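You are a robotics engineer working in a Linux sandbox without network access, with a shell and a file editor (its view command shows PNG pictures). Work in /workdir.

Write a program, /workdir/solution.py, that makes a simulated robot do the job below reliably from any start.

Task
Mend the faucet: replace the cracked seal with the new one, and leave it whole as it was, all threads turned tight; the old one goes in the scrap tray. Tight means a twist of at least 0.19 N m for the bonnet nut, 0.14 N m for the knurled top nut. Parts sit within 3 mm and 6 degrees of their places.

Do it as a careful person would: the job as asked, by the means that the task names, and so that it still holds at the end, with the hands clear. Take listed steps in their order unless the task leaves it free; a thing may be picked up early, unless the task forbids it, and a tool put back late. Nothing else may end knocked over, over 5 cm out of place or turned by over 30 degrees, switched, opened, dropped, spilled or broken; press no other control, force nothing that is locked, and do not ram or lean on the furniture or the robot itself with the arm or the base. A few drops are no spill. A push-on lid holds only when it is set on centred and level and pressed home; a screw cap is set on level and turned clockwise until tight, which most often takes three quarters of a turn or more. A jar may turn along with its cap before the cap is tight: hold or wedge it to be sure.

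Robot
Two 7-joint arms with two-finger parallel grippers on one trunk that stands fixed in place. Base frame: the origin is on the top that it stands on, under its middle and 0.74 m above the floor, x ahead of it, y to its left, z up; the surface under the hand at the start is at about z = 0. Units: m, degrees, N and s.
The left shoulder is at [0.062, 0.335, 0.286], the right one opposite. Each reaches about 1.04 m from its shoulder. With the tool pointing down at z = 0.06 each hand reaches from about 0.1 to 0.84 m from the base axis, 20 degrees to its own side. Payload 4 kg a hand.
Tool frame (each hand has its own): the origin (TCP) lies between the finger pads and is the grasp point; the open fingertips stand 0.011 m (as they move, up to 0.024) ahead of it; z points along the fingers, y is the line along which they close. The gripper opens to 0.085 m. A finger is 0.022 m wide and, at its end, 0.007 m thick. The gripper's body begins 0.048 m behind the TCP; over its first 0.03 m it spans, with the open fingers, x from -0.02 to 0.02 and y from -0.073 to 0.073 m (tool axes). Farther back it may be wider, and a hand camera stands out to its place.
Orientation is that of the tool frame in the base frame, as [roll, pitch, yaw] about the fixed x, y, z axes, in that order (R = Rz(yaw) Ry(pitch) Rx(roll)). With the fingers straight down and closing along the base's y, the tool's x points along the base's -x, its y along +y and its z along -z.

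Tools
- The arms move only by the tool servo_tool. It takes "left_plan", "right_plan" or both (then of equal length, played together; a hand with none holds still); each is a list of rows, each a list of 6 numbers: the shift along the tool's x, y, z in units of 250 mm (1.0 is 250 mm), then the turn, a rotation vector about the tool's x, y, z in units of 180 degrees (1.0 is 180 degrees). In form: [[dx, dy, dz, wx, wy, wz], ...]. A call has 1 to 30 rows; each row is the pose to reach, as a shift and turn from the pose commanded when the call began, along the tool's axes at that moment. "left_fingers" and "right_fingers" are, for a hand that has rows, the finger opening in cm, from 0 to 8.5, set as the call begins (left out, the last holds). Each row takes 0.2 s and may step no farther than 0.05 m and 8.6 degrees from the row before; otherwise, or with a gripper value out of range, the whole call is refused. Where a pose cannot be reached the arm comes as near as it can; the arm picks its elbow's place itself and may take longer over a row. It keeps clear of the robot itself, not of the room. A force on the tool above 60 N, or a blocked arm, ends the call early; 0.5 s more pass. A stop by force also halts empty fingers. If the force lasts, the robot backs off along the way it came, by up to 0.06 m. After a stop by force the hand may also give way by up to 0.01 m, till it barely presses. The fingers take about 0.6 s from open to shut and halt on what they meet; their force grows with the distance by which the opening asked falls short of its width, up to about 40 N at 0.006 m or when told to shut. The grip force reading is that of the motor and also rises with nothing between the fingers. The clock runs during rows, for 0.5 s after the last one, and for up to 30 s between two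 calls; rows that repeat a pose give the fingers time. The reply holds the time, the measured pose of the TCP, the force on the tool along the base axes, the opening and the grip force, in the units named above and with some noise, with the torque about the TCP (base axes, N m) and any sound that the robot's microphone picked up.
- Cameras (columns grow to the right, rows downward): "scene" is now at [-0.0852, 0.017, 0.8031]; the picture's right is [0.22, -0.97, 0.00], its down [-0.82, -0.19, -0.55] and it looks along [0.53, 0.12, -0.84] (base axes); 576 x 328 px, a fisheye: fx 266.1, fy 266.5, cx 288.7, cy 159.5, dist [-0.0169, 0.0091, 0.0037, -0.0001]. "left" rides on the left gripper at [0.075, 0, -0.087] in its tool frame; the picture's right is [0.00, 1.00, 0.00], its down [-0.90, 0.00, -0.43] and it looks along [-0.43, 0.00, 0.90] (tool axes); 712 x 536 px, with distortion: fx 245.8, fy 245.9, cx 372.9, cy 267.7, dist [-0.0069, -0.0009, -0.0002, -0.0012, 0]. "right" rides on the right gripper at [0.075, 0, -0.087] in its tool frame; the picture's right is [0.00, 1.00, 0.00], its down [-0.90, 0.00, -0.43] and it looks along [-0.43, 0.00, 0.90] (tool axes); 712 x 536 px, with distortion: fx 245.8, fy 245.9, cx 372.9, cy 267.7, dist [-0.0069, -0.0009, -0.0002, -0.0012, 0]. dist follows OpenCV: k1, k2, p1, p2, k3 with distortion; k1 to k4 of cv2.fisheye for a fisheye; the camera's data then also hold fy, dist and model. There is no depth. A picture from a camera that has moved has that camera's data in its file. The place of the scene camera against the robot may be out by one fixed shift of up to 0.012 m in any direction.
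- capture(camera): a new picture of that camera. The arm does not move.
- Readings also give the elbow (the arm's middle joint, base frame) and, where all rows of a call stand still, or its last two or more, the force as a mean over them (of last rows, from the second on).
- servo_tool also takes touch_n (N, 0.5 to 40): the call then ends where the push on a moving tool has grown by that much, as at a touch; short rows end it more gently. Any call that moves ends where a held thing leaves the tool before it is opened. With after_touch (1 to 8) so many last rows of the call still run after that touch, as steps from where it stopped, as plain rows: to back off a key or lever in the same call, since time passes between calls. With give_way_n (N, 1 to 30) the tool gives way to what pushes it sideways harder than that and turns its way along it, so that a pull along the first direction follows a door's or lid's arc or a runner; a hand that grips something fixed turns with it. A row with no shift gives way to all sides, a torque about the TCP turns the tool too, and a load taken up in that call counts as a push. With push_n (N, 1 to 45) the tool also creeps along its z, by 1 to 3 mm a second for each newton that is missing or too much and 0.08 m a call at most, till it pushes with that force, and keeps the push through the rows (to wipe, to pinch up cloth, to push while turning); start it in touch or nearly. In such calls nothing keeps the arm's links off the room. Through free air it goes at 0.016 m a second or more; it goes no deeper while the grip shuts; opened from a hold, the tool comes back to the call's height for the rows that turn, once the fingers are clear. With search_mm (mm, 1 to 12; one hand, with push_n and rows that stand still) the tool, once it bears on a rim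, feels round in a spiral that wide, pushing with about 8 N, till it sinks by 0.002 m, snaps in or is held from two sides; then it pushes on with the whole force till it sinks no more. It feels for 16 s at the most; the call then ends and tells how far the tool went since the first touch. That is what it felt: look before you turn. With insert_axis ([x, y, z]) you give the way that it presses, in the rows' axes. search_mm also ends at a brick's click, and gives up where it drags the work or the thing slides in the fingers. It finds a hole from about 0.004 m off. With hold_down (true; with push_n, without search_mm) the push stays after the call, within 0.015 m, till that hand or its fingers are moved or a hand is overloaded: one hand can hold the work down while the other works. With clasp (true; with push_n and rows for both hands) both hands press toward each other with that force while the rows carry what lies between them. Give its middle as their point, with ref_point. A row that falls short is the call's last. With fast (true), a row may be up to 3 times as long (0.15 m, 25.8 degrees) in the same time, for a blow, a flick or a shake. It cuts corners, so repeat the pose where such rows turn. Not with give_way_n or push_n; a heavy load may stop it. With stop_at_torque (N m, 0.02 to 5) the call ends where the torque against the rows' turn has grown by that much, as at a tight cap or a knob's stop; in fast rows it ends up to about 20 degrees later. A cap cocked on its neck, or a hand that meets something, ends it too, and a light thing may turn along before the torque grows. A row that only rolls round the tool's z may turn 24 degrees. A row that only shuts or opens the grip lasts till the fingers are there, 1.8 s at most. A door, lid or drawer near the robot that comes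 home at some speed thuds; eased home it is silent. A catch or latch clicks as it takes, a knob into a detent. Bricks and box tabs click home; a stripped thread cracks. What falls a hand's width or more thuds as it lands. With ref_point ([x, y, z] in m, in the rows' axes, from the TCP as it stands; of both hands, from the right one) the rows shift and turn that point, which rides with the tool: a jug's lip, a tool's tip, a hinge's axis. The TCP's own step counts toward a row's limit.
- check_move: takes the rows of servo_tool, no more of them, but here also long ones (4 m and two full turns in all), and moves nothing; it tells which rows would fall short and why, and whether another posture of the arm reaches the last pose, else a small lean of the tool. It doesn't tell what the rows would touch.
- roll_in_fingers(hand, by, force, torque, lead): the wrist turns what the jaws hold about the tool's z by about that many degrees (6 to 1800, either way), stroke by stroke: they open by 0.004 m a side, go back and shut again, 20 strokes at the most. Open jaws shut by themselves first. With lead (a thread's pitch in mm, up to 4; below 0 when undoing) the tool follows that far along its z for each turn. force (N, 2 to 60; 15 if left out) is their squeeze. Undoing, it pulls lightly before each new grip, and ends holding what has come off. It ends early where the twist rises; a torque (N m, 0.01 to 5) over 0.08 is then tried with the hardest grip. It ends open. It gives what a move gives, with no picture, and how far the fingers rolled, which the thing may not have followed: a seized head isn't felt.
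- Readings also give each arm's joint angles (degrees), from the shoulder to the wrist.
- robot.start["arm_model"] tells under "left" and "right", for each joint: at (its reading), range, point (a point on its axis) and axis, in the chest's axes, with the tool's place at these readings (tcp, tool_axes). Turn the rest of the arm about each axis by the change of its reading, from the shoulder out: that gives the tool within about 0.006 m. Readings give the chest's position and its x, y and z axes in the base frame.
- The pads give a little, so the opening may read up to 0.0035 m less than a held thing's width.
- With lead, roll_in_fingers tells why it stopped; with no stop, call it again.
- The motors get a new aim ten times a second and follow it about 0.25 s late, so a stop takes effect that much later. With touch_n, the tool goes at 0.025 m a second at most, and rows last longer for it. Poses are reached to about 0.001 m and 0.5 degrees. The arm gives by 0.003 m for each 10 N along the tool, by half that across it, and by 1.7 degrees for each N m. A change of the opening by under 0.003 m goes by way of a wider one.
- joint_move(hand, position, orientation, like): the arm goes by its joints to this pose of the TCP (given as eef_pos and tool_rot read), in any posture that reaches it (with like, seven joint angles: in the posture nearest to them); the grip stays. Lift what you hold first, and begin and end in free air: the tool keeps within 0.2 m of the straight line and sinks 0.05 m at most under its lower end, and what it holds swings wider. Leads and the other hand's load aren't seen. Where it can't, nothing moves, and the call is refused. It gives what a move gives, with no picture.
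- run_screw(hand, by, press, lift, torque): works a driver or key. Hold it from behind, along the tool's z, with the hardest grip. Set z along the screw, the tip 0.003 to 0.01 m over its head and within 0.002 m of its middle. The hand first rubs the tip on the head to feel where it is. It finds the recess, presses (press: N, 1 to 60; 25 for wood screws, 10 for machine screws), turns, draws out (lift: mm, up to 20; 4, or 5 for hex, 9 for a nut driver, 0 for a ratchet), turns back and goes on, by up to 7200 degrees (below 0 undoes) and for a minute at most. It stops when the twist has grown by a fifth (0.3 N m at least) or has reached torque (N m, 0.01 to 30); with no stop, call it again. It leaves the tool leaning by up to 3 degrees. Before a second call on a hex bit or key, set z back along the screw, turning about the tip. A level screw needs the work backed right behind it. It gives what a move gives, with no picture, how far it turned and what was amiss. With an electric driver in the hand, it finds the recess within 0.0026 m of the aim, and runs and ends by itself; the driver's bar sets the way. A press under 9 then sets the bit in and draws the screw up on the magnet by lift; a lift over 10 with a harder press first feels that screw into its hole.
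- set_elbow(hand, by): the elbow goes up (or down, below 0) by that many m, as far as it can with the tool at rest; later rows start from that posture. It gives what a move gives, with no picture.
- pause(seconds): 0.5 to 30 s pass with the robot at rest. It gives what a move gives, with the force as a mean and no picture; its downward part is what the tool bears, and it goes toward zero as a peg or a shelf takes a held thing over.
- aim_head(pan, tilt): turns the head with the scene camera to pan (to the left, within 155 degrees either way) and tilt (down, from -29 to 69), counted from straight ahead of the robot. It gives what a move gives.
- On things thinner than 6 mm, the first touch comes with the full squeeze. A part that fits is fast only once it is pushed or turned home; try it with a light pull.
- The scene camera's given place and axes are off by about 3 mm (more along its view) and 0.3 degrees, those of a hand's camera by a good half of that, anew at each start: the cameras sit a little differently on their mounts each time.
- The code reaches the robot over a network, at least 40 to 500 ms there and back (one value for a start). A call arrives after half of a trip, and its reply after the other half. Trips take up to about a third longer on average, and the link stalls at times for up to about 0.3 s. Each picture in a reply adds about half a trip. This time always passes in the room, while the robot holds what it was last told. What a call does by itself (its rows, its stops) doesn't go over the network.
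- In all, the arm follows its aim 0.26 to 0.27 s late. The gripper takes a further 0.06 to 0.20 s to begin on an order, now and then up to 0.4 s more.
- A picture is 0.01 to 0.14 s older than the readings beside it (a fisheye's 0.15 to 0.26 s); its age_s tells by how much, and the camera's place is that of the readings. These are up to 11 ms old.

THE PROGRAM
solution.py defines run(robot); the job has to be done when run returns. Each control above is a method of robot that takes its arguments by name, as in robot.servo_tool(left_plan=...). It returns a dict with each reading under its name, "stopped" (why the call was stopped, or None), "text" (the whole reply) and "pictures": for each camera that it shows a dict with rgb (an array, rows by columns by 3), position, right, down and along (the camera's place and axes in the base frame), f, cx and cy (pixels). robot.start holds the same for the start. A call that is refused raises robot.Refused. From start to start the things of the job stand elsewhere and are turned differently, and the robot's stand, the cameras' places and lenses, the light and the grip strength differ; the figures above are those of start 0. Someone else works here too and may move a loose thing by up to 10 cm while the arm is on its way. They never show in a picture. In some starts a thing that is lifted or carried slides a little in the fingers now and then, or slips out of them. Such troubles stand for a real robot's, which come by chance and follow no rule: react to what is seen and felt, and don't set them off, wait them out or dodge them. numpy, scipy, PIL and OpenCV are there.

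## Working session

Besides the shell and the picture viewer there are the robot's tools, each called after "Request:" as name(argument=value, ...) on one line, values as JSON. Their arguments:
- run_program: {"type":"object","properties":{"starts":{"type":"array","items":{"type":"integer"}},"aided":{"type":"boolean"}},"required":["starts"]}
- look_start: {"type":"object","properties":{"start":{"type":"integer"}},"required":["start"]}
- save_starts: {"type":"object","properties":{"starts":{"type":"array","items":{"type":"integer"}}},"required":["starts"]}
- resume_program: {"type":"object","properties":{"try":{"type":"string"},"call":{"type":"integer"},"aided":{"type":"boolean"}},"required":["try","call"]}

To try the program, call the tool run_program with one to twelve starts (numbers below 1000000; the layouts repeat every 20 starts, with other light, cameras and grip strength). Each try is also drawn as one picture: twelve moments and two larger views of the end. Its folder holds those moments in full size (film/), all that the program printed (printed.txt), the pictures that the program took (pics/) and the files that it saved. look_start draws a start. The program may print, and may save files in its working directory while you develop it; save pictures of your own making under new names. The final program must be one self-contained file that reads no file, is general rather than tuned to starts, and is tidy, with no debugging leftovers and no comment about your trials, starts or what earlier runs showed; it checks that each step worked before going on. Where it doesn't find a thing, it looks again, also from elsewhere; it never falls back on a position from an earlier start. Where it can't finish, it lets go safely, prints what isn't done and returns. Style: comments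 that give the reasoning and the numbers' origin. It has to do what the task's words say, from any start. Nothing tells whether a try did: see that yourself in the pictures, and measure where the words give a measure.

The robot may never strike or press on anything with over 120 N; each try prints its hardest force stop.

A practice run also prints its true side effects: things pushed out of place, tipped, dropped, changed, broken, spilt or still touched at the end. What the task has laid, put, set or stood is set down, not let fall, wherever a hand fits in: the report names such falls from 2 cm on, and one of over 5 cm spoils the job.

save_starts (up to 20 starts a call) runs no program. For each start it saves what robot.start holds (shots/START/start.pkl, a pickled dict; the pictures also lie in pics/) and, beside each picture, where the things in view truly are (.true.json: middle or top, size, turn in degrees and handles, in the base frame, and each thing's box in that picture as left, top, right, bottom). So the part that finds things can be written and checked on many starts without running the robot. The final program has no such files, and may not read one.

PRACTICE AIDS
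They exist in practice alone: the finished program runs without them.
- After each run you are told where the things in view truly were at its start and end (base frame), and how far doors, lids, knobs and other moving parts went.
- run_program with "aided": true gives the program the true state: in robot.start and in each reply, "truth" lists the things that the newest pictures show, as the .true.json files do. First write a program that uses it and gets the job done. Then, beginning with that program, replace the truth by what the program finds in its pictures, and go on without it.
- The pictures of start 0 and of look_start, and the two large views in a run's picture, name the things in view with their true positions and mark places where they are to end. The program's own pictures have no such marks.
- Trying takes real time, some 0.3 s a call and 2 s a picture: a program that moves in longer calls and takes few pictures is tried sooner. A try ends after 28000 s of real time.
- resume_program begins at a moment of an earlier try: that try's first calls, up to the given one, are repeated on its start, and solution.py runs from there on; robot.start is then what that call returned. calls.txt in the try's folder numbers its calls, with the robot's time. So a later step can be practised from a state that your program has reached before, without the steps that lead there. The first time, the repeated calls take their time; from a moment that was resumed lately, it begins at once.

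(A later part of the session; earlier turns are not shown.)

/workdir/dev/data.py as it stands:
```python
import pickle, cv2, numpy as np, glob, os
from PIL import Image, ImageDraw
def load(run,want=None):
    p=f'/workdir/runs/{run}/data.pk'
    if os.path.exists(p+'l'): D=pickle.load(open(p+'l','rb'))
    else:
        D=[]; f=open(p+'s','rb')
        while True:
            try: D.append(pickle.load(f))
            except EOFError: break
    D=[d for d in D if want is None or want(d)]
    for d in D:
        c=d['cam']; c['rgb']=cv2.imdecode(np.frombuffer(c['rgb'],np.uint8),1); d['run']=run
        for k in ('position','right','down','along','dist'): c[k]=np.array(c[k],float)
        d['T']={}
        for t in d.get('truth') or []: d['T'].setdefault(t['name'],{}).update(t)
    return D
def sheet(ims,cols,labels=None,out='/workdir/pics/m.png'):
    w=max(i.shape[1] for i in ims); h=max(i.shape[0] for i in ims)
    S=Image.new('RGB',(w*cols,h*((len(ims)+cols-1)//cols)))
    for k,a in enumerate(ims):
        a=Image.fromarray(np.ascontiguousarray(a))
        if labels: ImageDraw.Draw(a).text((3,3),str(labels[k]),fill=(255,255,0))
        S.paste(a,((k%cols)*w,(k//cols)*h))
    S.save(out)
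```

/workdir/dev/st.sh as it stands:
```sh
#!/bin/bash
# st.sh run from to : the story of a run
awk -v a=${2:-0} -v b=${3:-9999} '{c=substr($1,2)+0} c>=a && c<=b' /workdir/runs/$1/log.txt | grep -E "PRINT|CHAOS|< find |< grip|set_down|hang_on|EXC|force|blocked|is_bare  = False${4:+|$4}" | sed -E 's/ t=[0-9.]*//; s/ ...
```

```bash
cd /workdir; for s in 42 48 64; do echo "== $s"; dev/st.sh 026_start$s 0 9999 'plan_grip.*spout' | awk '/CHAOS drop spout/{f=1} f' | head -34; done
```

```text
== 42
c242 CHAOS drop spout | p=[176,43,190] w=23.2
c243 PRINT it has slipped out of the fingers | p=[176,43,190] w=0.0
c256 < find spout [176,43,0] 0.247 = (0.73 ([-25,146,24] [x55.4 sl90])) ERR [-1,2,0] true [0.045,0.179,0.018] yaw 55.0 tilt 91 
c262 < find spout [31,173,0] 0.08 = (0.71 ([-24,145,24] [x55.9 sl90])) ERR [-1,2,0] true [0.045,0.179,0.018] yaw 55.0 tilt 91 
c262 PRINT the hand has no room at it | p=[90,162,189] w=84.8
c275 < find spout [176,43,0] 0.247 = (0.73 ([-25,146,24] [x55.5 sl90])) ERR [-1,3,0] true [0.045,0.179,0.018] yaw 55.0 tilt 91 
c281 < find spout [31,173,0] 0.08 = (0.72 ([-24,145,24] [x55.8 sl90])) ERR [-1,2,0] true [0.045,0.179,0.018] yaw 55.0 tilt 91 
c281 PRINT the hand has no room at it | p=[-4,192,190] w=84.8
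c294 < find spout [176,43,0] 0.247 = (0.73 ([-25,146,24] [x55.5 sl90])) ERR [-1,2,0] true [0.045,0.179,0.018] yaw 55.0 tilt 91 
c300 < find spout [31,173,0] 0.08 = (0.71 ([-24,145,24] [x55.9 sl90])) ERR [-1,2,0] true [0.045,0.179,0.018] yaw 55.0 tilt 91 
c300 PRINT the hand has no room at it | p=[-1,192,189] w=84.8
c313 < find spout [176,43,0] 0.247 = (0.73 ([-25,146,24] [x55.2 sl90])) ERR [-1,2,0] true [0.045,0.179,0.018] yaw 55.0 tilt 91 
c319 < find spout [31,173,0] 0.08 = (0.71 ([-24,145,24] [x56.0 sl90])) ERR [-1,2,0] true [0.045,0.179,0.018] yaw 55.0 tilt 91 
c319 PRINT the hand has no room at it | p=[-3,194,189] w=84.8
c332 < find spout [176,43,0] 0.247 = (0.73 ([-25,146,24] [x55.4 sl90])) ERR [-1,3,0] true [0.045,0.179,0.018] yaw 55.0 tilt 91 
c338 < find spout [31,173,0] 0.08 = (0.71 ([-24,145,24] [x55.9 sl90])) ERR [-1,2,0] true [0.045,0.179,0.018] yaw 55.0 tilt 91 
c338 PRINT the hand has no room at it | p=[-2,193,190] w=84.8
c351 < find spout [176,43,0] 0.247 = (0.73 ([-25,146,24] [x55.4 sl90])) ERR [-1,2,0] true [0.045,0.179,0.018] yaw 55.0 tilt 91 
c357 < find spout [31,173,0] 0.08 = (0.71 ([-24,145,24] [x56.0 sl90])) ERR [-0,2,0] true [0.045,0.179,0.018] yaw 55.0 tilt 91 
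c357 PRINT the hand has no room at it | p=[-3,193,190] w=84.8
c370 < find spout [176,43,0] 0.247 = (0.73 ([-25,146,24] [x55.5 sl90])) ERR [-1,3,0] true [0.045,0.179,0.018] yaw 55.0 tilt 91 
c376 < find spout [31,173,0] 0.08 = (0.71 ([-24,145,24] [x55.9 sl90])) ERR [-1,2,0] true [0.045,0.179,0.018] yaw 55.0 tilt 91 
c376 PRINT the hand has no room at it | p=[90,161,189] w=84.8
c389 < find spout [176,43,0] 0.247 = (0.73 ([-25,146,24] [x55.3 sl90])) ERR [-1,3,0] true [0.045,0.179,0.018] yaw 55.0 tilt 91 
c395 < find spout [31,173,0] 0.08 = (0.71 ([-24,145,24] [x56.0 sl90])) ERR [-1,2,0] true [0.045,0.179,0.018] yaw 55.0 tilt 91 
c395 PRINT the hand has no room at it | p=[-3,193,189] w=84.8
c408 < find spout [176,43,0] 0.247 = (0.73 ([-25,146,24] [x55.2 sl90])) ERR [-1,3,0] true [0.045,0.179,0.018] yaw 55.0 tilt 91 
c414 < find spout [31,173,0] 0.08 = (0.72 ([-24,145,24] [x55.9 sl90])) ERR [-1,2,0] true [0.045,0.179,0.018] yaw 55.0 tilt 91 
c414 PRINT the hand has no room at it | p=[-1,193,190] w=84.8
c427 < find spout [176,43,0] 0.247 = (0.73 ([-25,146,24] [x55.2 sl90])) ERR [-1,3,0] true [0.045,0.179,0.018] yaw 55.0 tilt 91 
c433 < find spout [31,173,0] 0.08 = (0.70 ([-24,145,24] [x55.8 sl90])) ERR [-1,2,0] true [0.045,0.179,0.018] yaw 55.0 tilt 91 
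c433 PRINT the hand has no room at it | p=[90,162,190] w=84.8
c439 PRINT put on the spout; put on the glide ring; put on the bonnet nut; put on the dome; put on the lever; put on the top nut; take the hand away. | p=[91,162,359] w=8
== 48
c163 CHAOS drop spout | p=[640,107,189] w=23.3
c164 PRINT it has slipped out of the fingers | p=[640,107,190] w=0.0
c175 < find spout [640,107,0] 0.247 = (0.58 ([598,1,45] [x78.6 sl165])) ERR [-0,-0,7] true [0.613,0.076,0.02] yaw 79.0 tilt 166 
c181 < find spout [610,61,0] 0.08 = (0.57 ([598,0,45] [x78.8 sl165])) ERR [0,-1,7] true [0.613,0.076,0.02] yaw 79.0 tilt 166 
c185 < plan_grip spout -89.82 = Plan(([598,0,45] [x78.8 sl165]) hand yaw 82 lean 61 back 0.0) gap 2.2 appr 30  w=85.5
c190 PRINT the fingers do not get round it | p=[598,67,67] w=29.2
c201 < find spout [640,107,0] 0.247 = (0.52 ([595,-5,11] [x77.8 sl13])) ERR [-1,-8,11] true [0.613,0.076,0.02] yaw 76.0 tilt 166 
c207 < find spout [608,53,0] 0.08 = (0.49 ([595,-5,11] [x77.8 sl13])) ERR [-1,-8,11] true [0.613,0.076,0.02] yaw 76.0 tilt 166 
c213 < find spout [640,107,0] 0.39 = (0.68 ([596,-5,11] [x78.3 sl13])) ERR [-1,-8,11] true [0.613,0.076,0.02] yaw 76.0 tilt 166 
c219 < find spout [608,53,0] 0.08 = (0.48 ([599,0,45] [x78.7 sl166])) ERR [1,-1,7] true [0.613,0.076,0.02] yaw 76.0 tilt 166 
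c225 < find spout [890,107,0] 0.39 = (0.41 ([1307,-128,44] [x-101.7 sl137])) ERR [658,-273,29] true [0.613,0.076,0.02] yaw 76.0 tilt 166 
c231 < find spout [1277,-183,0] 0.08 = (0.41 ([1282,-174,5] [x-93.0 sl13])) ERR [665,-325,5] true [0.613,0.076,0.02] yaw 76.0 tilt 166 
c237 < find spout [640,357,0] 0.39 = (0.44 ([782,78,24] [x-170.9 sl90])) ERR [96,27,-2] true [0.613,0.076,0.02] yaw 76.0 tilt 166 
c243 < find spout [723,100,0] 0.08 = (0.43 ([595,5,4] [x49.5 sl7])) ERR [29,-23,24] true [0.613,0.076,0.02] yaw 76.0 tilt 166 
c249 < find spout [390,107,0] 0.39 = (0.59 ([594,3,45] [x76.8 sl165])) ERR [-1,1,7] true [0.613,0.076,0.02] yaw 76.0 tilt 166 
c255 < find spout [608,63,0] 0.08 = (0.47 ([599,0,45] [x78.7 sl165])) ERR [1,-1,7] true [0.613,0.076,0.02] yaw 76.0 tilt 166 
c260 < find spout [640,-142,0] 0.39 = (0.60 ([594,1,45] [x77.2 sl165])) ERR [-1,-0,7] true [0.613,0.076,0.02] yaw 76.0 tilt 166 
c266 < find spout [608,61,0] 0.08 = (0.47 ([595,-4,11] [x77.3 sl13])) ERR [-0,-7,11] true [0.613,0.076,0.02] yaw 76.0 tilt 166 
c266 PRINT it is nowhere but where the fingers have missed it | p=[547,56,189] w=85.0
c277 < find spout [640,107,0] 0.247 = (0.58 ([596,1,45] [x77.4 sl165])) ERR [0,-0,7] true [0.613,0.076,0.02] yaw 76.0 tilt 166 
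c283 < find spout [610,61,0] 0.08 = (0.56 ([597,1,45] [x77.6 sl165])) ERR [0,-1,7] true [0.613,0.076,0.02] yaw 76.0 tilt 166 
c287 < plan_grip spout -89.82 = Plan(([597,1,45] [x77.6 sl165]) hand yaw 81 lean 61 back 0.0) gap 3.5 appr 30  w=85.0
c292 PRINT the fingers do not get round it | p=[600,62,68] w=28.8
c303 < find spout [640,107,0] 0.247 = (0.59 ([594,9,5] [x-113.3 sl13])) ERR [-45,-135,5] true [0.61,0.076,0.02] yaw 76.0 tilt 166 
c309 < find spout [570,-45,0] 0.08 = (0.54 ([589,-5,11] [x75.7 sl13])) ERR [-1,-8,11] true [0.61,0.076,0.02] yaw 76.0 tilt 166 
c313 < plan_grip spout -89.82 = Plan(([589,-5,11] [x75.7 sl13]) hand yaw 76 lean 38 back 3.5) gap -12.4 appr 32  w=84.8
c318 PRINT the fingers do not get round it | p=[605,54,65] w=39.1
c329 < find spout [640,107,0] 0.247 = (0.49 ([591,1,45] [x76.1 sl165])) ERR [-0,-0,7] true [0.61,0.076,0.02] yaw 76.0 tilt 166 
c335 < find spout [606,61,0] 0.08 = (0.48 ([592,1,45] [x76.2 sl165])) ERR [0,-1,7] true [0.61,0.076,0.02] yaw 76.0 tilt 166 
c341 < find spout [640,107,0] 0.39 = (0.63 ([592,2,45] [x76.1 sl165])) ERR [0,-0,7] true [0.61,0.076,0.02] yaw 76.0 tilt 166 
c347 < find spout [606,61,0] 0.08 = (0.48 ([594,1,45] [x77.4 sl165])) ERR [0,-1,7] true [0.61,0.076,0.02] yaw 76.0 tilt 166 
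c353 < find spout [890,107,0] 0.39 = (0.41 ([1330,-221,5] [x105.5 sl13])) ERR [700,-225,5] true [0.61,0.076,0.02] yaw 76.0 tilt 166 
c359 < find spout [1314,-163,0] 0.08 = (0.48 ([1210,-180,31] [x-76.2 sl29])) ERR [634,-322,35] true [0.61,0.076,0.02] yaw 76.0 tilt 166 
c365 < find spout [640,357,0] 0.39 = (0.45 ([788,76,24] [x-163.4 sl90])) ERR [102,16,-2] true [0.61,0.076,0.02] yaw 76.0 tilt 166 
== 64
c162 CHAOS drop spout | p=[676,155,190] w=39.2
c163 PRINT it has slipped out of the fingers | p=[676,155,189] w=0.0
c174 < find spout [676,155,0] 0.247 = (0.63 ([687,97,30] [x104.1 sl90])) ERR [1,2,4] true [0.634,0.152,0.02] yaw 106.0 tilt 91 
c180 < find spout [643,142,0] 0.08 = (0.62 ([687,96,30] [x103.7 sl90])) ERR [1,2,4] true [0.634,0.152,0.02] yaw 106.0 tilt 91 
c183 < plan_grip spout 270.1 = Plan(([687,96,30] [x103.7 sl90]) hand yaw 127 lean 69 back 3.0) gap 5.1 appr 31  w=85.1
c188 PRINT the fingers do not get round it | p=[651,149,62] w=28.7
c199 < find spout [676,155,0] 0.247 = (0.54 ([687,97,30] [x103.8 sl90])) ERR [1,2,4] true [0.634,0.152,0.02] yaw 106.0 tilt 91 
c205 < find spout [644,142,0] 0.08 = (0.53 ([687,97,30] [x103.7 sl90])) ERR [1,2,4] true [0.634,0.152,0.02] yaw 106.0 tilt 91 
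c208 < plan_grip spout 270.1 = Plan(([687,97,30] [x103.7 sl90]) hand yaw 128 lean 30 back 5.9) gap -17.6 appr 32  w=85.1
c212 PRINT the fingers do not get round it | p=[643,141,102] w=28.7
c223 < find spout [676,155,0] 0.247 = (0.44 ([687,96,30] [x103.8 sl90])) ERR [1,2,4] true [0.634,0.152,0.02] yaw 106.0 tilt 91 
c229 < find spout [643,142,0] 0.08 = (0.43 ([687,97,30] [x103.7 sl90])) ERR [1,2,4] true [0.634,0.152,0.02] yaw 106.0 tilt 91 
c235 < find spout [676,155,0] 0.39 = (0.59 ([687,96,30] [x104.2 sl90])) ERR [1,2,4] true [0.634,0.152,0.02] yaw 106.0 tilt 91 
c241 < find spout [643,142,0] 0.08 = (0.45 ([685,95,22] [x113.1 sl43])) ERR [1,3,2] true [0.634,0.152,0.02] yaw 106.0 tilt 91 
c247 < find spout [926,155,0] 0.39 = (0.43 ([1376,-22,5] [x-119.5 sl13])) ERR [705,-239,5] true [0.634,0.152,0.02] yaw 106.0 tilt 91 
c253 < find spout [1346,-74,0] 0.08 = (0.47 ([1317,-232,24] [x56.3 sl90])) ERR [690,-307,-2] true [0.634,0.152,0.02] yaw 106.0 tilt 91 
c259 < find spout [676,405,0] 0.39 = (0.61 ([687,99,30] [x104.2 sl90])) ERR [1,4,4] true [0.634,0.152,0.02] yaw 106.0 tilt 91 
c265 < find spout [643,144,0] 0.08 = (0.46 ([687,96,26] [x112.8 sl49])) ERR [1,1,0] true [0.634,0.152,0.02] yaw 106.0 tilt 91 
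c271 < find spout [426,155,0] 0.39 = (0.55 ([686,98,30] [x105.6 sl90])) ERR [-0,2,4] true [0.634,0.152,0.02] yaw 106.0 tilt 91 
c277 < find spout [641,142,0] 0.08 = (0.45 ([687,96,27] [x112.5 sl51])) ERR [1,1,0] true [0.634,0.152,0.02] yaw 106.0 tilt 91 
c283 < find spout [676,-94,0] 0.39 = (0.43 ([841,54,24] [x-176.6 sl90])) ERR [137,-65,-2] true [0.634,0.152,0.02] yaw 106.0 tilt 91 
c289 < find spout [785,82,0] 0.08 = (0.40 ([828,59,24] [x170.4 sl90])) ERR [132,-45,-2] true [0.634,0.152,0.02] yaw 106.0 tilt 91 
c289 PRINT it is nowhere but where the fingers have missed it | p=[795,238,189] w=85.6
c300 < find spout [676,155,0] 0.247 = (0.63 ([687,97,30] [x103.8 sl90])) ERR [1,2,4] true [0.634,0.152,0.02] yaw 106.0 tilt 91 
c306 < find spout [644,142,0] 0.08 = (0.62 ([687,97,30] [x103.7 sl90])) ERR [1,2,4] true [0.634,0.152,0.02] yaw 106.0 tilt 91 
c309 < plan_grip spout 270.1 = Plan(([687,97,30] [x103.7 sl90]) hand yaw 127 lean 69 back 3.0) gap 5.4 appr 31  w=85.6
c314 PRINT the fingers do not get round it | p=[651,151,62] w=28.5
c325 < find spout [676,155,0] 0.247 = (0.55 ([688,95,30] [x104.1 sl90])) ERR [1,3,4] true [0.635,0.15,0.02] yaw 106.0 tilt 91 
c331 < find spout [645,140,0] 0.08 = (0.53 ([688,95,30] [x103.9 sl90])) ERR [1,3,4] true [0.635,0.15,0.02] yaw 106.0 tilt 91 
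c334 < plan_grip spout 270.1 = Plan(([688,95,30] [x103.9 sl90]) hand yaw 129 lean 30 back 5.9) gap -19.4 appr 32  w=84.7
c338 PRINT the fingers do not get round it | p=[646,139,102] w=29.0
c349 < find spout [676,155,0] 0.247 = (0.45 ([688,95,30] [x103.9 sl90])) ERR [1,3,4] true [0.635,0.15,0.02] yaw 106.0 tilt 91 
c355 < find spout [644,141,0] 0.08 = (0.43 ([688,95,30] [x103.7 sl90])) ERR [1,3,4] true [0.635,0.15,0.02] yaw 106.0 tilt 91 
c361 < find spout [676,155,0] 0.39 = (0.60 ([688,95,30] [x104.3 sl90])) ERR [1,2,4] true [0.635,0.15,0.02] yaw 106.0 tilt 91 
```

```bash
cd /workdir; for s in 49 66; do echo "== $s"; dev/st.sh 026_start$s 0 9999 'plan_grip.*spout' | awk '/CHAOS drop spout/{f=1} f' | cut -c1-150 | head -48; done; echo == 50;  dev/st.sh 026_start50 0 9999 | awk '/CHAOS drop glide/{f=1} f' | head -16
```

```text
== 49
c305 CHAOS drop spout | p=[396,59,209] w=22.3
c306 PRINT it has slipped out of the fingers | p=[396,59,209] w=0.0
c320 < find spout [396,59,0] 0.247 = (0.44 ([458,63,105] [x-174.6 sl58])) ERR [0,-0,-1] true [0.389,0.076,0.072] yaw -175.0 tilt 58 
c326 < find spout [401,74,0] 0.08 = (0.46 ([458,62,105] [x-174.1 sl59])) ERR [1,-0,-1] true [0.389,0.076,0.072] yaw -175.0 tilt 58 
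c332 < find spout [396,59,0] 0.39 = (0.55 ([458,61,106] [x-173.6 sl60])) ERR [1,-0,-0] true [0.389,0.076,0.072] yaw -175.0 tilt 58 
c338 < find spout [402,73,0] 0.08 = (0.36 ([452,64,20] [x170.4 sl0])) ERR [-4,-0,-15] true [0.389,0.076,0.072] yaw -175.0 tilt 58 
c344 < find spout [646,59,0] 0.39 = (0.31 ([441,76,126] [x169.2 sl147])) ERR [5,-3,-6] true [0.389,0.076,0.072] yaw -175.0 tilt 58 
c350 < find spout [396,309,0] 0.39 = (0.31 ([478,33,45] [x162.6 sl165])) ERR [17,-19,-44] true [0.389,0.076,0.072] yaw -175.0 tilt 58 
c356 < find spout [146,59,0] 0.39 = (0.38 ([536,40,11] [x162.1 sl13])) ERR [76,-12,-40] true [0.389,0.076,0.072] yaw -175.0 tilt 58 
c359 < find spout [396,-190,0] 0.39 = (0.66 ([533,41,11] [x169.5 sl13])) ERR [70,-21,-40] true [0.389,0.076,0.072] yaw -175.0 tilt 58 
c365 < find spout [473,52,0] 0.08 = (0.50 ([459,62,105] [x-174.9 sl58])) ERR [2,-0,-1] true [0.389,0.076,0.072] yaw -175.0 tilt 58 
c367 < plan_grip spout 179.9 = Plan(([459,62,105] [x-174.9 sl58]) hand yaw 142 lean 57 back 0.0) gap 12.0 appr 25  w=85.4
c372 PRINT the fingers do not get round it | p=[415,90,112] w=30.8
c386 < find spout [396,59,0] 0.247 = (0.24 ([362,107,30] [x-23.0 sl90])) ERR [20,-40,-47] true [0.391,0.087,0.071] yaw -179.0 tilt 66 
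c392 < find spout [396,59,0] 0.39 = (0.31 ([349,75,30] [x-33.2 sl90])) ERR [35,-18,-47] true [0.391,0.087,0.071] yaw -179.0 tilt 66 
c398 < find spout [646,59,0] 0.39 = (0.29 ([429,9,24] [x166.5 sl90])) ERR [-19,-25,-53] true [0.391,0.087,0.071] yaw -179.0 tilt 66 
c404 < find spout [396,309,0] 0.39 = (0.31 ([361,104,30] [x-14.8 sl90])) ERR [26,-35,-47] true [0.391,0.087,0.071] yaw -179.0 tilt 66 
c410 < find spout [146,59,0] 0.39 = (0.42 ([490,92,11] [x175.4 sl13])) ERR [24,11,-39] true [0.391,0.087,0.071] yaw -179.0 tilt 66 
c416 < find spout [430,97,0] 0.08 = (0.39 ([448,64,19] [x159.2 sl0])) ERR [-6,1,-15] true [0.391,0.087,0.071] yaw -179.0 tilt 66 
c419 < find spout [396,-190,0] 0.39 = (0.48 ([530,62,30] [x-1.6 sl90])) ERR [208,9,-47] true [0.391,0.087,0.071] yaw -179.0 tilt 66 
c425 < find spout [585,92,0] 0.08 = (0.40 ([693,34,24] [x93.3 sl90])) ERR [261,13,-53] true [0.391,0.087,0.071] yaw -179.0 tilt 66 
c425 PRINT it is nowhere but where the fingers have missed it | p=[611,146,189] w=85.2
c439 < find spout [396,59,0] 0.247 = (0.24 ([362,106,30] [x-24.4 sl90])) ERR [18,-41,-47] true [0.391,0.087,0.071] yaw -179.0 tilt 66 
c445 < find spout [396,59,0] 0.39 = (0.50 ([452,57,108] [x-177.5 sl69])) ERR [0,-1,-1] true [0.391,0.087,0.071] yaw -179.0 tilt 66 
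c451 < find spout [402,81,0] 0.08 = (0.36 ([449,48,19] [x4.0 sl0])) ERR [127,-33,-15] true [0.391,0.087,0.071] yaw -179.0 tilt 66 
c457 < find spout [646,59,0] 0.39 = (0.51 ([455,58,109] [x-177.0 sl68])) ERR [2,-1,0] true [0.391,0.087,0.071] yaw -179.0 tilt 66 
c463 < find spout [404,81,0] 0.08 = (0.50 ([453,57,107] [x-177.5 sl68])) ERR [0,-2,-1] true [0.391,0.087,0.071] yaw -179.0 tilt 66 
c464 < plan_grip spout 179.9 = Plan(([453,57,107] [x-177.5 sl68]) hand yaw 135 lean 52 back 0.0) gap 12.0 appr 27  w=85.2
c469 PRINT the fingers do not get round it | p=[417,94,111] w=38.4
c483 PRINT put on the spout; put on the glide ring; put on the bonnet nut; put on the dome; put on the lever; put on the top nut; take the hand away. 
== 66
c161 CHAOS drop spout | p=[571,118,190] w=39.2
c162 PRINT it has slipped out of the fingers | p=[571,118,190] w=0.0
c173 < find spout [571,118,0] 0.247 = (0.69 ([636,215,39] [x-160.9 sl165])) ERR [-0,-1,1] true [0.566,0.192,0.02] yaw -161.0 tilt 166 
c179 < find spout [579,195,0] 0.08 = (0.70 ([635,216,39] [x-160.6 sl165])) ERR [-1,-0,1] true [0.566,0.192,0.02] yaw -161.0 tilt 166 
c182 < plan_grip spout 270 = Plan(([635,216,39] [x-160.6 sl165]) hand yaw 12 lean 39 back 2.1) gap 5.1 appr 25  w=85.6
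c186 < grip spout ([635,218,37] [x-160.6 sl166]) lean 39 yaw 11 work False  w=19.6
c191 > set_down Plan(([389,49,39] [x-175.6 sl165]) hand yaw -3 lean 39 back 0.0) 
c203 < find spout [388,50,0] 0.247 = (0.73 ([388,47,39] [x-176.7 sl165])) ERR [-1,-1,1] true [0.315,0.044,0.02] yaw -177.0 tilt 166 
c209 < find spout [328,43,0] 0.08 = (0.70 ([388,47,39] [x-176.9 sl166])) ERR [-1,-1,1] true [0.315,0.044,0.02] yaw -177.0 tilt 166 
c218 < grip cracked seal ([599,109,9] [x-90.1 sl0]) lean 38 yaw -90 work True  w=48.0
c223 CHAOS drop cracked seal | p=[702,157,190] w=67.5
c224 PRINT it has slipped out of the fingers | p=[702,157,190] w=0.3
c235 < find cracked seal [702,157,0] 0.247 = (0.79 ([758,319,0] [x12.2 sl0])) ERR [0,-1,0] true [0.758,0.321,0.005] yaw 173.0 tilt 0 
c241 < find cracked seal [758,319,0] 0.08 = (0.81 ([758,320,0] [x-18.5 sl0])) ERR [0,-0,0] true [0.758,0.321,0.005] yaw 173.0 tilt 0 
c250 < grip cracked seal ([758,320,0] [x74.5 sl0]) lean 38 yaw 74 work True  w=47.1
c255 > set_down Plan(([887,108,4] [x-0.0 sl0]) hand yaw -0 lean 38 back 0.0) 
c271 < grip new seal ([410,204,0] [x-89.9 sl0]) lean 38 yaw -90 work True  w=47.4
c288 < plan_grip spout 180 = Plan(([388,47,39] [x-176.9 sl166]) hand yaw -169 lean 51 back 4.8) gap 9.6 appr 25  w=56.3
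c295 < grip spout ([388,48,40] [x-177.3 sl165]) lean 51 yaw -170 work False  w=19.6
c300 CHAOS drop spout | p=[380,149,190] w=39.6
c301 PRINT it has slipped out of the fingers | p=[380,149,190] w=0.2
c315 < find spout [380,149,0] 0.247 = (0.64 ([326,201,24] [x-134.4 sl90])) ERR [-2,-1,0] true [0.307,0.128,0.018] yaw -133.0 tilt 91 
c321 < find spout [310,140,0] 0.08 = (0.64 ([326,201,24] [x-134.5 sl90])) ERR [-2,-1,0] true [0.307,0.128,0.018] yaw -133.0 tilt 91 
c322 < plan_grip spout 180 = Plan(([326,201,24] [x-134.5 sl90]) hand yaw -108 lean 57 back 9.0) gap 7.5 appr 29  w=85.4
c326 < grip spout ([326,201,23] [x-134.6 sl90]) lean 57 yaw -109 work False  w=19.7
c331 > set_down Plan(([449,229,3] [x147.3 sl9]) hand yaw 176 lean 56 back 6.0) 
c343 < find spout [452,228,0] 0.247 = (0.68 ([451,228,5] [x149.3 sl13])) ERR [-0,-0,1] true [0.388,0.267,0.024] yaw 150.0 tilt 15 
c349 < find spout [399,259,0] 0.08 = (0.67 ([451,228,5] [x149.1 sl13])) ERR [-0,-0,1] true [0.388,0.267,0.024] yaw 150.0 tilt 15 
c350 < plan_grip spout 180 = Plan(([451,228,5] [x149.1 sl13]) hand yaw -31 lean 3 back 1.1) gap 11.5 appr 32  w=84.8
c354 < grip spout ([451,228,5] [x149.1 sl13]) lean 3 yaw -31 work True  w=18.9
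c360 PRINT it has slid in the fingers | p=[547,109,181] w=18.9
c365 > set_down Plan(([449,229,5] [x180.0 sl13]) hand yaw -0 lean 3 back 0.0) 
c382 < find spout [451,230,0] 0.247 = (0.66 ([452,230,5] [x179.7 sl13])) ERR [-0,-0,1] true [0.378,0.231,0.024] yaw -180.0 tilt 15 
c388 < find spout [392,230,0] 0.08 = (0.67 ([452,230,5] [x-179.9 sl13])) ERR [-0,-0,1] true [0.378,0.231,0.024] yaw -180.0 tilt 15 
c389 < plan_grip spout 180 = Plan(([452,230,5] [x-179.9 sl13]) hand yaw 0 lean 3 back 1.1) gap 11.5 appr 32  w=85.3
c393 < grip spout ([452,232,5] [x-179.9 sl13]) lean 3 yaw 0 work True  w=18.9
c399 PRINT it has slid in the fingers | p=[548,110,179] w=18.9
c404 > set_down Plan(([449,229,5] [x180.0 sl13]) hand yaw -0 lean 3 back 0.0) 
c421 < find spout [451,230,0] 0.247 = (0.66 ([452,229,5] [x179.6 sl13])) ERR [-0,0,1] true [0.378,0.23,0.024] yaw 180.0 tilt 15 
c427 < find spout [391,230,0] 0.08 = (0.66 ([451,229,5] [x179.9 sl13])) ERR [-1,0,1] true [0.378,0.23,0.024] yaw 180.0 tilt 15 
c428 < plan_grip spout 180 = Plan(([451,229,5] [x179.9 sl13]) hand yaw -0 lean 3 back 1.1) gap 11.5 appr 32  w=84.9
c432 < grip spout ([451,230,5] [x179.6 sl13]) lean 3 yaw -0 work True  w=19.1
c445 PRINT it does not slide down to its seat | p=[546,110,66] w=19.1
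c450 > set_down Plan(([449,229,5] [x179.9 sl13]) hand yaw -0 lean 3 back 0.8) 
c467 < find spout [449,229,0] 0.247 = (0.66 ([450,229,5] [x179.4 sl13])) ERR [-0,0,1] true [0.376,0.23,0.024] yaw 180.0 tilt 15 
c473 < find spout [390,230,0] 0.08 = (0.66 ([450,229,5] [x179.6 sl13])) ERR [-0,0,1] true [0.376,0.23,0.024] yaw 180.0 tilt 15 
c474 < plan_grip spout 180 = Plan(([450,229,5] [x179.6 sl13]) hand yaw -0 lean 3 back 1.1) gap 11.5 appr 32  w=85.1
c478 < grip spout ([450,230,5] [x179.6 sl13]) lean 3 yaw -0 work True  w=18.8
== 50
c210 CHAOS drop glide ring | p=[608,236,190] w=67.3
c211 PRINT it has slipped out of the fingers | p=[609,236,190] w=0.2
c222 < find glide ring [609,236,0] 0.247 = (0.33 ([551,132,0] [x2.0 sl0])) ERR [-7,-17,-18] true [0.558,0.15,0.024] yaw 164.0 tilt 90 
c228 < find glide ring [609,236,0] 0.39 = (0.34 ([552,131,0] [x-27.1 sl0])) ERR [-5,-18,-18] true [0.558,0.15,0.024] yaw 164.0 tilt 90 
c234 < find glide ring [859,236,0] 0.39 = (0.29 ([1219,-145,0] [x83.1 sl0])) ERR [661,-295,-18] true [0.558,0.15,0.024] yaw 164.0 tilt 90 
c240 < find glide ring [359,236,0] 0.39 = (0.32 ([567,126,0] [x-68.7 sl0])) ERR [9,-23,-18] true [0.558,0.15,0.024] yaw 164.0 tilt 90 
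c246 < find glide ring [609,-13,0] 0.39 = (0.38 ([558,163,0] [x102.0 sl0])) ERR [0,13,-18] true [0.558,0.15,0.024] yaw 164.0 tilt 90 
c252 PRINT take off the glide ring; take off the spout; put the cracked seal in the tray; put on the new seal; put on the spout; put on the glide ring; put on the bonnet 
```

```bash
cd /workdir; for s in 41 47 54 57 58 59 66; do echo "== $s"; grep -E "PIC .*slide<|< slide |< grip spout|PRINT put on the spout|PRINT take off the spout|slide_on spout" runs/026_start$s/log.txt | awk '/grip spout/{f=1} /> install glide/{f=0} f' | grep -vE "true \[0\.[0-9]+, 0\.[0-9]+, 0\.1[0-9]+\] yaw [-0-9.]+ tilt [0-9] XX" | sed -E 's/ t=[0-9.]*//; s/ \| p=.*w=/ w=/; s/ J7.*//; s/, /,/g' | awk '/grip spout/{k=4} k>0{print; k--}' | cut -c1-170; done
```

```text
== 41
c182 < grip spout 269.9 = None ([600.1,110.1,19.1] [x-180.0 sl2]) lean 27 yaw -180 work True w=18.9
c230 PIC 26 look<slide<slide_on<install ERR [0.2,0.8,-0.9] true [0.6,0.109,0.151] yaw 94.0 tilt 0 w=47.6
c230 < slide new seal ([600.2,109.8,145.1] [x-90.2 sl0]) = -0.001 w=47.6
c251 < grip spout 179.9 = None ([711.3,108.1,12.9] [x94.8 sl18]) lean 43 yaw 95 work True w=18.8
c257 PIC 28 look<slide<slide_on<install ERR [-0.1,0.0,-0.1] true [0.532,0.112,0.181] yaw 180.0 tilt 1 w=18.8
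c257 < slide spout ([600.4,112.0,144.4] [x179.9 sl0]) = 0.0005 w=18.8
c261 < slide_on spout [x179.9 sl0] 0.019 = None foot ([599.8,110.0,19.9] [x-180.0 sl0]) w=18.8
== 47
c169 < grip spout 270.1 = None ([600.1,59.9,18.8] [x-179.8 sl2]) lean 27 yaw -180 work True w=18.5
c217 PIC 20 look<slide<slide_on<install ERR [-0.5,-0.0,-0.5] true [0.601,0.06,0.15] yaw 176.0 tilt 0 w=47.6
c217 < slide new seal ([600.5,60.0,144.5] [x-89.8 sl0]) = -0.0005 w=47.6
c235 < grip spout -179.9 = None ([710.7,57.4,12.9] [x93.5 sl18]) lean 43 yaw 94 work True w=18.8
c241 PRINT put on the spout: it has slipped out of the fingers w=0.0
c266 < grip spout -179.9 = None ([659.0,76.3,23.7] [x44.2 sl90]) lean 57 yaw 70 work False w=20.1
c271 PRINT put on the spout: it has slipped out of the fingers w=0.4
c296 < grip spout -179.9 = None ([640.5,69.3,24.0] [x106.8 sl90]) lean 30 yaw 82 work False w=19.9
c324 < grip spout -179.9 = None ([358.4,11.5,24.0] [x156.0 sl90]) lean 24 yaw 130 work False w=19.9
c352 < grip spout -179.9 = None ([361.4,16.4,5.5] [x147.9 sl13]) lean 3 yaw -32 work True w=19.0
c358 PIC 48 look<slide<slide_on<install ERR [-0.3,0.5,1.1] true [0.532,0.059,0.18] yaw 180.0 tilt 2 w=19.0
c358 < slide spout ([600.1,59.2,144.4] [x179.8 sl0]) = 0.0165 w=19.0
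c358 PRINT put on the spout: it has slid in the fingers w=19.0
c391 < grip spout -179.9 = None ([615.6,285.9,5.5] [x-30.1 sl13]) lean 3 yaw 150 work True w=18.6
c402 < slide_on spout [x-179.9 sl0] 0.019 = None foot ([599.2,60.4,19.1] [x-179.9 sl0]) w=18.6
c420 PIC 57 look<slide<slide_on<install ERR [0.3,-0.6,0.5] true [0.601,0.061,0.15] yaw 3.0 tilt 0 w=46.7
c420 < slide glide ring ([601.3,60.4,145.0] [x-60.1 sl0]) = 0.0005 w=46.7
== 54
c158 < grip spout 269.9 = None ([549.7,109.8,19.0] [x179.9 sl2]) lean 27 yaw 180 work True w=18.6
c239 PIC 21 look<slide<slide_on<install ERR [0.1,-1.4,0.1] true [0.55,0.11,0.15] yaw -97.0 tilt 1 w=47.8
c239 < slide new seal ([550.1,108.6,145.1] [x-89.7 sl0]) = 0.0005 w=47.8
c256 < grip spout 179.9 = None ([662.1,105.9,12.8] [x94.6 sl18]) lean 43 yaw 95 work True w=18.8
c261 PRINT put on the spout: it has slipped out of the fingers w=0.0
c286 < grip spout 179.9 = None ([659.8,107.3,12.7] [x94.8 sl17]) lean 42 yaw 95 work True w=18.8
c315 < grip spout 179.9 = None ([662.4,107.2,12.7] [x94.0 sl17]) lean 42 yaw 94 work True w=18.6
c321 PRINT put on the spout: it has slipped out of the fingers w=0.2
c353 PRINT put on the spout: the fingers do not get round it w=39.1
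c378 < grip spout 179.9 = None ([524.3,256.0,24.2] [x-151.6 sl90]) lean 54 yaw -127 work False w=20.0
c406 < grip spout 179.9 = None ([636.9,251.6,23.4] [x114.3 sl90]) lean 57 yaw 140 work False w=19.5
c434 < grip spout 179.9 = None ([639.8,260.6,5.4] [x129.4 sl13]) lean 38 yaw 129 work True w=18.9
c447 PRINT put on the spout: it does not slide down to its seat w=18.9
c481 < grip spout 179.9 = None ([660.7,106.8,12.7] [x95.6 sl17]) lean 42 yaw 96 work True w=19.0
c490 < slide_on spout [x179.9 sl0] 0.019 = None foot ([550.5,109.4,19.2] [x179.9 sl0]) w=19.0
c508 PIC 71 look<slide<slide_on<install ERR [0.3,-0.3,0.4] true [0.55,0.11,0.149] yaw -165.0 tilt 0 w=45.2
c508 < slide glide ring ([550.3,109.7,143.9] [x-59.9 sl0]) = 0.0005 w=45.2
== 57
c160 < grip spout 270.2 = None ([450.5,59.9,19.3] [x-179.6 sl2]) lean 27 yaw -180 work True w=18.8
c209 PIC 15 look<slide<slide_on<install ERR [-0.1,-3.3,-0.1] true [0.451,0.063,0.15] yaw -99.0 tilt 1 w=47.3
c209 < slide new seal ([450.9,59.7,144.9] [x-90.0 sl0]) = 5.204e-18 w=47.3
c230 < grip spout -179.8 = None ([561.4,56.4,12.9] [x94.8 sl18]) lean 43 yaw 95 work True w=18.7
c231 PRINT put on the spout: it has slipped out of the fingers w=0.1
c256 < grip spout -179.8 = None ([562.8,58.4,12.8] [x94.9 sl18]) lean 42 yaw 95 work True w=18.9
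c285 < grip spout -179.8 = None ([558.9,56.2,12.8] [x94.8 sl18]) lean 43 yaw 95 work True w=18.9
c291 PRINT put on the spout: it has slipped out of the fingers w=0.0
c316 < grip spout -179.8 = None ([530.0,180.8,23.6] [x149.1 sl90]) lean 57 yaw 175 work False w=19.4
c322 PRINT put on the spout: the pose is out of reach w=19.4
c355 < grip spout -179.8 = None ([316.2,118.1,5.5] [x118.7 sl13]) lean 3 yaw -61 work True w=18.7
c368 PRINT put on the spout: it does not slide down to its seat w=18.7
c402 < grip spout -179.8 = None ([562.6,57.5,12.7] [x95.6 sl17]) lean 42 yaw 96 work True w=19.0
c415 < slide_on spout [x-179.8 sl0] 0.019 = None foot ([450.9,59.4,19.8] [x-179.7 sl0]) w=19.0
c433 PIC 49 look<slide<slide_on<install ERR [-0.5,-1.1,-0.4] true [0.451,0.06,0.151] yaw 144.0 tilt 0 w=46.9
c433 < slide glide ring ([450.5,58.9,145.1] [x-119.9 sl0]) = 0.0005 w=46.9
== 58
c157 < grip spout -89.93 = None ([599.6,110.5,19.1] [x-179.8 sl2]) lean 27 yaw -180 work True w=18.9
c163 PRINT take off the spout: it has slipped out of the fingers w=0.2
c187 < grip spout -89.93 = None ([690.3,126.5,23.8] [x103.4 sl90]) lean 57 yaw 129 work False w=19.6
c193 PRINT take off the spout: it has slipped out of the fingers w=0.0
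c217 < grip spout -89.93 = None ([253.7,116.2,37.9] [x27.7 sl165]) lean 51 yaw 35 work False w=19.1
c278 PIC 34 look<slide<slide_on<install ERR [0.0,-0.4,-0.7] true [0.599,0.112,0.15] yaw 52.0 tilt 0 w=47.0
c278 < slide new seal ([599.0,111.6,144.3] [x-89.8 sl0]) = 5.204e-18 w=47.0
c297 < grip spout -179.9 = None ([503.1,148.4,24.1] [x-59.1 sl90]) lean 25 yaw -85 work False w=20.0
c325 < grip spout -179.9 = None ([434.0,105.0,5.1] [x171.7 sl13]) lean 3 yaw -8 work True w=18.7
c331 PIC 43 look<slide<slide_on<install ERR [-0.7,-0.4,1.4] true [0.531,0.109,0.18] yaw 180.0 tilt 2 w=18.7
c331 < slide spout ([598.8,108.6,144.9] [x180.0 sl0]) = 0.004 w=18.7
c339 < slide_on spout [x-179.9 sl0] 0.019 = None foot ([599.6,110.6,18.6] [x-179.8 sl0]) w=18.7
== 59
c158 < grip spout 269.9 = None ([549.9,59.9,19.1] [x-179.8 sl2]) lean 27 yaw -180 work True w=19.0
c265 PIC 27 look<slide<slide_on<install ERR [0.5,0.8,-0.3] true [0.549,0.06,0.151] yaw 142.0 tilt 1 w=47.5
c265 < slide new seal ([549.5,60.8,145.7] [x-90.0 sl0]) = 5.204e-18 w=47.5
c292 < grip spout 179.9 = None ([659.5,55.3,13.0] [x93.2 sl18]) lean 43 yaw 93 work True w=19.0
c293 PRINT put on the spout: it has slipped out of the fingers w=0.0
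c318 < grip spout 179.9 = None ([661.7,56.6,12.8] [x92.2 sl18]) lean 43 yaw 92 work True w=18.8
c347 < grip spout 179.9 = None ([660.8,56.9,12.9] [x92.2 sl18]) lean 43 yaw 92 work True w=18.8
c353 PRINT put on the spout: it has slipped out of the fingers w=0.0
c378 < grip spout 179.9 = None ([642.8,105.4,5.6] [x84.2 sl13]) lean 38 yaw 84 work True w=18.8
c407 < grip spout 179.9 = None ([661.6,56.8,12.7] [x95.2 sl17]) lean 42 yaw 95 work True w=18.9
c413 PRINT put on the spout: it has slipped out of the fingers w=0.1
c438 < grip spout 179.9 = None ([592.2,256.9,24.2] [x-162.2 sl90]) lean 24 yaw -136 work False w=19.5
c466 < grip spout 179.9 = None ([504.4,300.6,5.3] [x-168.3 sl13]) lean 3 yaw 12 work True w=18.8
c480 PRINT put on the spout: it does not slide down to its seat w=18.8
c514 < grip spout 179.9 = None ([658.9,55.4,13.1] [x95.2 sl18]) lean 43 yaw 95 work True w=19.0
c525 < slide_on spout [x179.9 sl0] 0.019 = None foot ([550.0,59.8,20.1] [x179.6 sl1]) w=19.0
c543 PIC 73 look<slide<slide_on<install ERR [-0.3,-0.4,-0.4] true [0.55,0.059,0.152] yaw -167.0 tilt 0 w=45.7
c543 < slide glide ring ([549.7,58.6,146.1] [x-60.1 sl0]) = 5.204e-18 w=45.7
== 66
c157 < grip spout 270 = None ([599.6,109.5,19.3] [x-179.8 sl2]) lean 27 yaw -180 work True w=18.7
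c162 PRINT take off the spout: it has slipped out of the fingers w=0.0
c186 < grip spout 270 = None ([635.2,218.7,37.7] [x-160.6 sl166]) lean 39 yaw 11 work False w=19.6
c277 PIC 34 look<slide<slide_on<install ERR [0.6,-2.2,-0.9] true [0.599,0.111,0.15] yaw 175.0 tilt 0 w=47.4
c277 < slide new seal ([599.6,108.8,144.1] [x-89.9 sl0]) = -0.0005 w=47.4
c295 < grip spout 180 = None ([388.3,48.3,40.3] [x-177.3 sl165]) lean 51 yaw -170 work False w=19.6
c301 PRINT put on the spout: it has slipped out of the fingers w=0.2
c326 < grip spout 180 = None ([326.8,201.0,23.7] [x-134.6 sl90]) lean 57 yaw -109 work False w=19.7
c354 < grip spout 180 = None ([451.8,228.9,5.4] [x149.1 sl13]) lean 3 yaw -31 work True w=18.9
c360 PIC 49 look<slide<slide_on<install ERR [-0.5,0.5,1.6] true [0.53,0.109,0.18] yaw -180.0 tilt 2 w=18.9
c360 < slide spout ([598.0,109.5,145.1] [x-180.0 sl0]) = 0.0165 w=18.9
c360 PRINT put on the spout: it has slid in the fingers w=18.9
c393 < grip spout 180 = None ([452.2,232.3,5.5] [x-179.9 sl13]) lean 3 yaw 0 work True w=18.9
c399 PIC 57 look<slide<slide_on<install ERR [-0.8,0.3,1.6] true [0.531,0.11,0.18] yaw -180.0 tilt 2 w=18.9
c399 < slide spout ([598.6,110.3,145.0] [x-180.0 sl0]) = 0.017 w=18.9
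c399 PRINT put on the spout: it has slid in the fingers w=18.9
c432 < grip spout 180 = None ([451.9,230.5,5.5] [x179.6 sl13]) lean 3 yaw -0 work True w=19.1
c445 PRINT put on the spout: it does not slide down to its seat w=19.1
c478 < grip spout 180 = None ([450.2,230.8,5.4] [x179.6 sl13]) lean 3 yaw -0 work True w=18.8
c489 PRINT put on the spout: it does not slide down to its seat w=18.8
c522 < grip spout 180 = None ([448.8,226.6,5.4] [x-179.6 sl13]) lean 3 yaw 0 work True w=18.9
c534 PRINT put on the spout: it does not slide down to its seat w=18.9
c567 < grip spout 180 = None ([451.5,231.4,5.3] [x179.7 sl13]) lean 3 yaw -0 work True w=18.7
c593 PRINT put on the spout: it does not slide down to its seat w=18.7
```

```bash
cd /workdir; awk '{c=substr($1,2)+0} c>=180 && c<=189' runs/026_start64/log.txt | cut -c1-330; echo; awk '{c=substr($1,2)+0} c>=183 && c<=190' runs/026_start48/log.txt | cut -c1-330; cat dev/vt.py | head -40; cat dev/fs.py | head -40
```

```text
c180 t=487.9 PIC 17 look<views<locate<remove | p=[584.2, 129.6, 190.1] F=[0.3, -0.3, -0.5] w=85.1 J7=112 el=0.5109
c180 t=487.9 < find spout [643.6, 142.3, 0.0] 0.08 = (0.6294 ([687.0, 96.9, 30.0] [x103.7 sl90])) SC 0.37 0.73 0.39 0.46 0.30 0.49 ERR [1.3, 2.6, 4.0] true [0.634, 0.152, 0.02] yaw 106.0 tilt 91 | p=[584.2, 129.6, 190.1] F=[0.3, -0.3, -0.5] w=85.1 J7=112 el=0.5109
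c183 t=487.9 < plan_grip spout 270.1 = Plan(([687.0, 96.9, 30.0] [x103.7 sl90]) hand yaw 127 lean 69 back 3.0) gap 5.1 appr 31 | p=[584.2, 129.6, 190.1] F=[0.3, -0.3, -0.5] w=85.1 J7=112 el=0.5109
c188 t=532.1 PRINT take off the spout: the fingers do not get round it | p=[651.5, 149.9, 62.4] F=[-0.6, 0.5, 0.1] w=28.7 J7=106 el=0.2797
c188 t=532.1 > regroup spout | p=[651.5, 149.9, 62.4] F=[-0.6, 0.5, 0.1] w=28.7 J7=106 el=0.2797

c185 t=471.5 < plan_grip spout -89.82 = Plan(([598.6, 0.9, 45.7] [x78.8 sl165]) hand yaw 82 lean 61 back 0.0) gap 2.2 appr 30 | p=[549.8, 57.4, 190.3] F=[0.0, 0.4, 0.2] w=85.5 J7=113 el=0.5158
c190 t=512.2 PRINT take off the spout: the fingers do not get round it | p=[598.4, 67.0, 67.6] F=[0.1, 0.3, -0.3] w=29.2 J7=131 el=0.3836
c190 t=512.2 > regroup spout | p=[598.4, 67.0, 67.6] F=[0.1, 0.3, -0.3] w=29.2 J7=131 el=0.3836
import sys,os,time,pickle,glob; sys.path.insert(0,'/workdir/dev')
from data import load, sheet
for _f in sorted(glob.glob('/workdir/src/[a-f]_*.py')):
    exec(open(_f).read())
N={'top nut':'knurled top nut','lever':'faucet lever','dome':'dome trim','bonnet nut':'bonnet nut','glide ring':'glide ring','spout':'swivel spout','cracked seal':'cracked seal','new seal':'new seal'}
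RUNS=sorted(os.path.basename(p) for p in glob.glob('/workdir/runs/01[56]_*'))
PARTS=make_parts()
def pic(d,mount=np.zeros(3)):
    c=dict(d['cam']); c['position']=c['position']+mount@np.array([c['right'],c['down'],c['along']])
    p=Picture(c,grid(at_height(d['p'],0),0.25,0.005),[placed(x,(d['p'],d['R'])) for x in hand_outlines(d['w'])]); p.rgb=c['rgb']; return p
def draw(p,shape,pose,h=60,size=300,at=None,im=None):
    foot,Q=pose; eye=Q.T@(p.position-foot); f=[n@eye>(n*shape.points).sum(1) for n in (shape.one,shape.other)]
    v=(f[0]!=f[1])|(f[0]&shape.sharp); uv=p.project(foot+shape.points@Q.T); c=uv.mean(0) if at is None else at
    if im is None: im=cv2.resize(cv2.getRectSubPix(p.rgb,(2*h,2*h),tuple(map(float,c))),(size,size),interpolation=cv2.INTER_CUBIC)
    for q,o in zip(uv[v],(f[0]!=f[1])[v]):
        x,y=((q-c+h)*size/(2*h)-0.5); cv2.circle(im,(int(round(x)),int(round(y))),1,(0,255,255) if o else (255,0,255),-1)
    return im
def true_pose(d,name=None):
    name=name or d['part']; t=d['T'].get(N[name])
    if not t: return None
    c=np.array(t['centre'])
    if name=='lever': Q=rot_z(t['yaw']+90); return c-Q@[0.03,0,0.0085],Q
    if name=='spout': Q=rot_z(t['yaw'])@rot_y(t['tilt']); return c-Q@[0.0685,0,0.0365],Q
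    return c-[0,0,t['size'][2]/2],np.eye(3)
# builds the offline set of find() cases: pictures, bench, part, truth
exec(open('/workdir/dev/vt.py').read())
import re
def cases(run):
    D={d['n']:d for d in load(run)}; pics=[]; out=[]; prev=None
    for l in open(f'/workdir/runs/{run}/log.txt'):
        m=re.search(r' PIC (\d+) look<views',l)
        if m: pics.append(int(m[1]))
        if 'CHAOS drop' in l or '< grip' in l: prev=None
        m=re.search(r'< find ([a-z ]+) \[([^]]*)\] ([0-9.]+) = \(([0-9.-]+) \(\[([^]]*)\] \[x(\S+) sl(\d+)',l)
        if m and len(pics)>=3 and pics[-1] in D:
            ds=[D[n] for n in pics[-3:]]; pics=[]; t=None
            for d in ds: t=d['T'].get(N[m[1]]) or t
            out.append(dict(run=run,call=ds[-1]['call'],part=m[1],near=np.array(eval('['+m[2]+']'))/1000,reach=float(m[3]),ds=ds,t=t,old=(float(m[4]),np.array(eval('['+m[5]+']'))/1000,int(m[7]))))
    return out
if __name__=='__main__':
    os.makedirs('/tmp/cases',exist_ok=True); seen={}
    for run in sorted(os.path.basename(p) for a in sys.argv[1:] for p in glob.glob(f'/workdir/runs/{a}_*')):
        for c in cases(run):
            t=c['t']; key=(run,c['part'],tuple(np.round(t['centre'],2)) if t else None, c['reach']>0.3, bool(t) and apart(np.array(t['centre']),c['near'])<0.08)
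            seen[key]=seen.get(key,0)+1
            if seen[key]>(1 if t else 2): continue
            for d in c['ds']: d['cam']['rgb']=cv2.imencode('.png',d['cam']['rgb'])[1].tobytes(); d.pop('truth')
            pickle.dump(c,open(f"/tmp/cases/{run[:3]}_{run[9:]}_{c['call']:03d}_{c['part'].split()[0]}.pk",'wb'))
```

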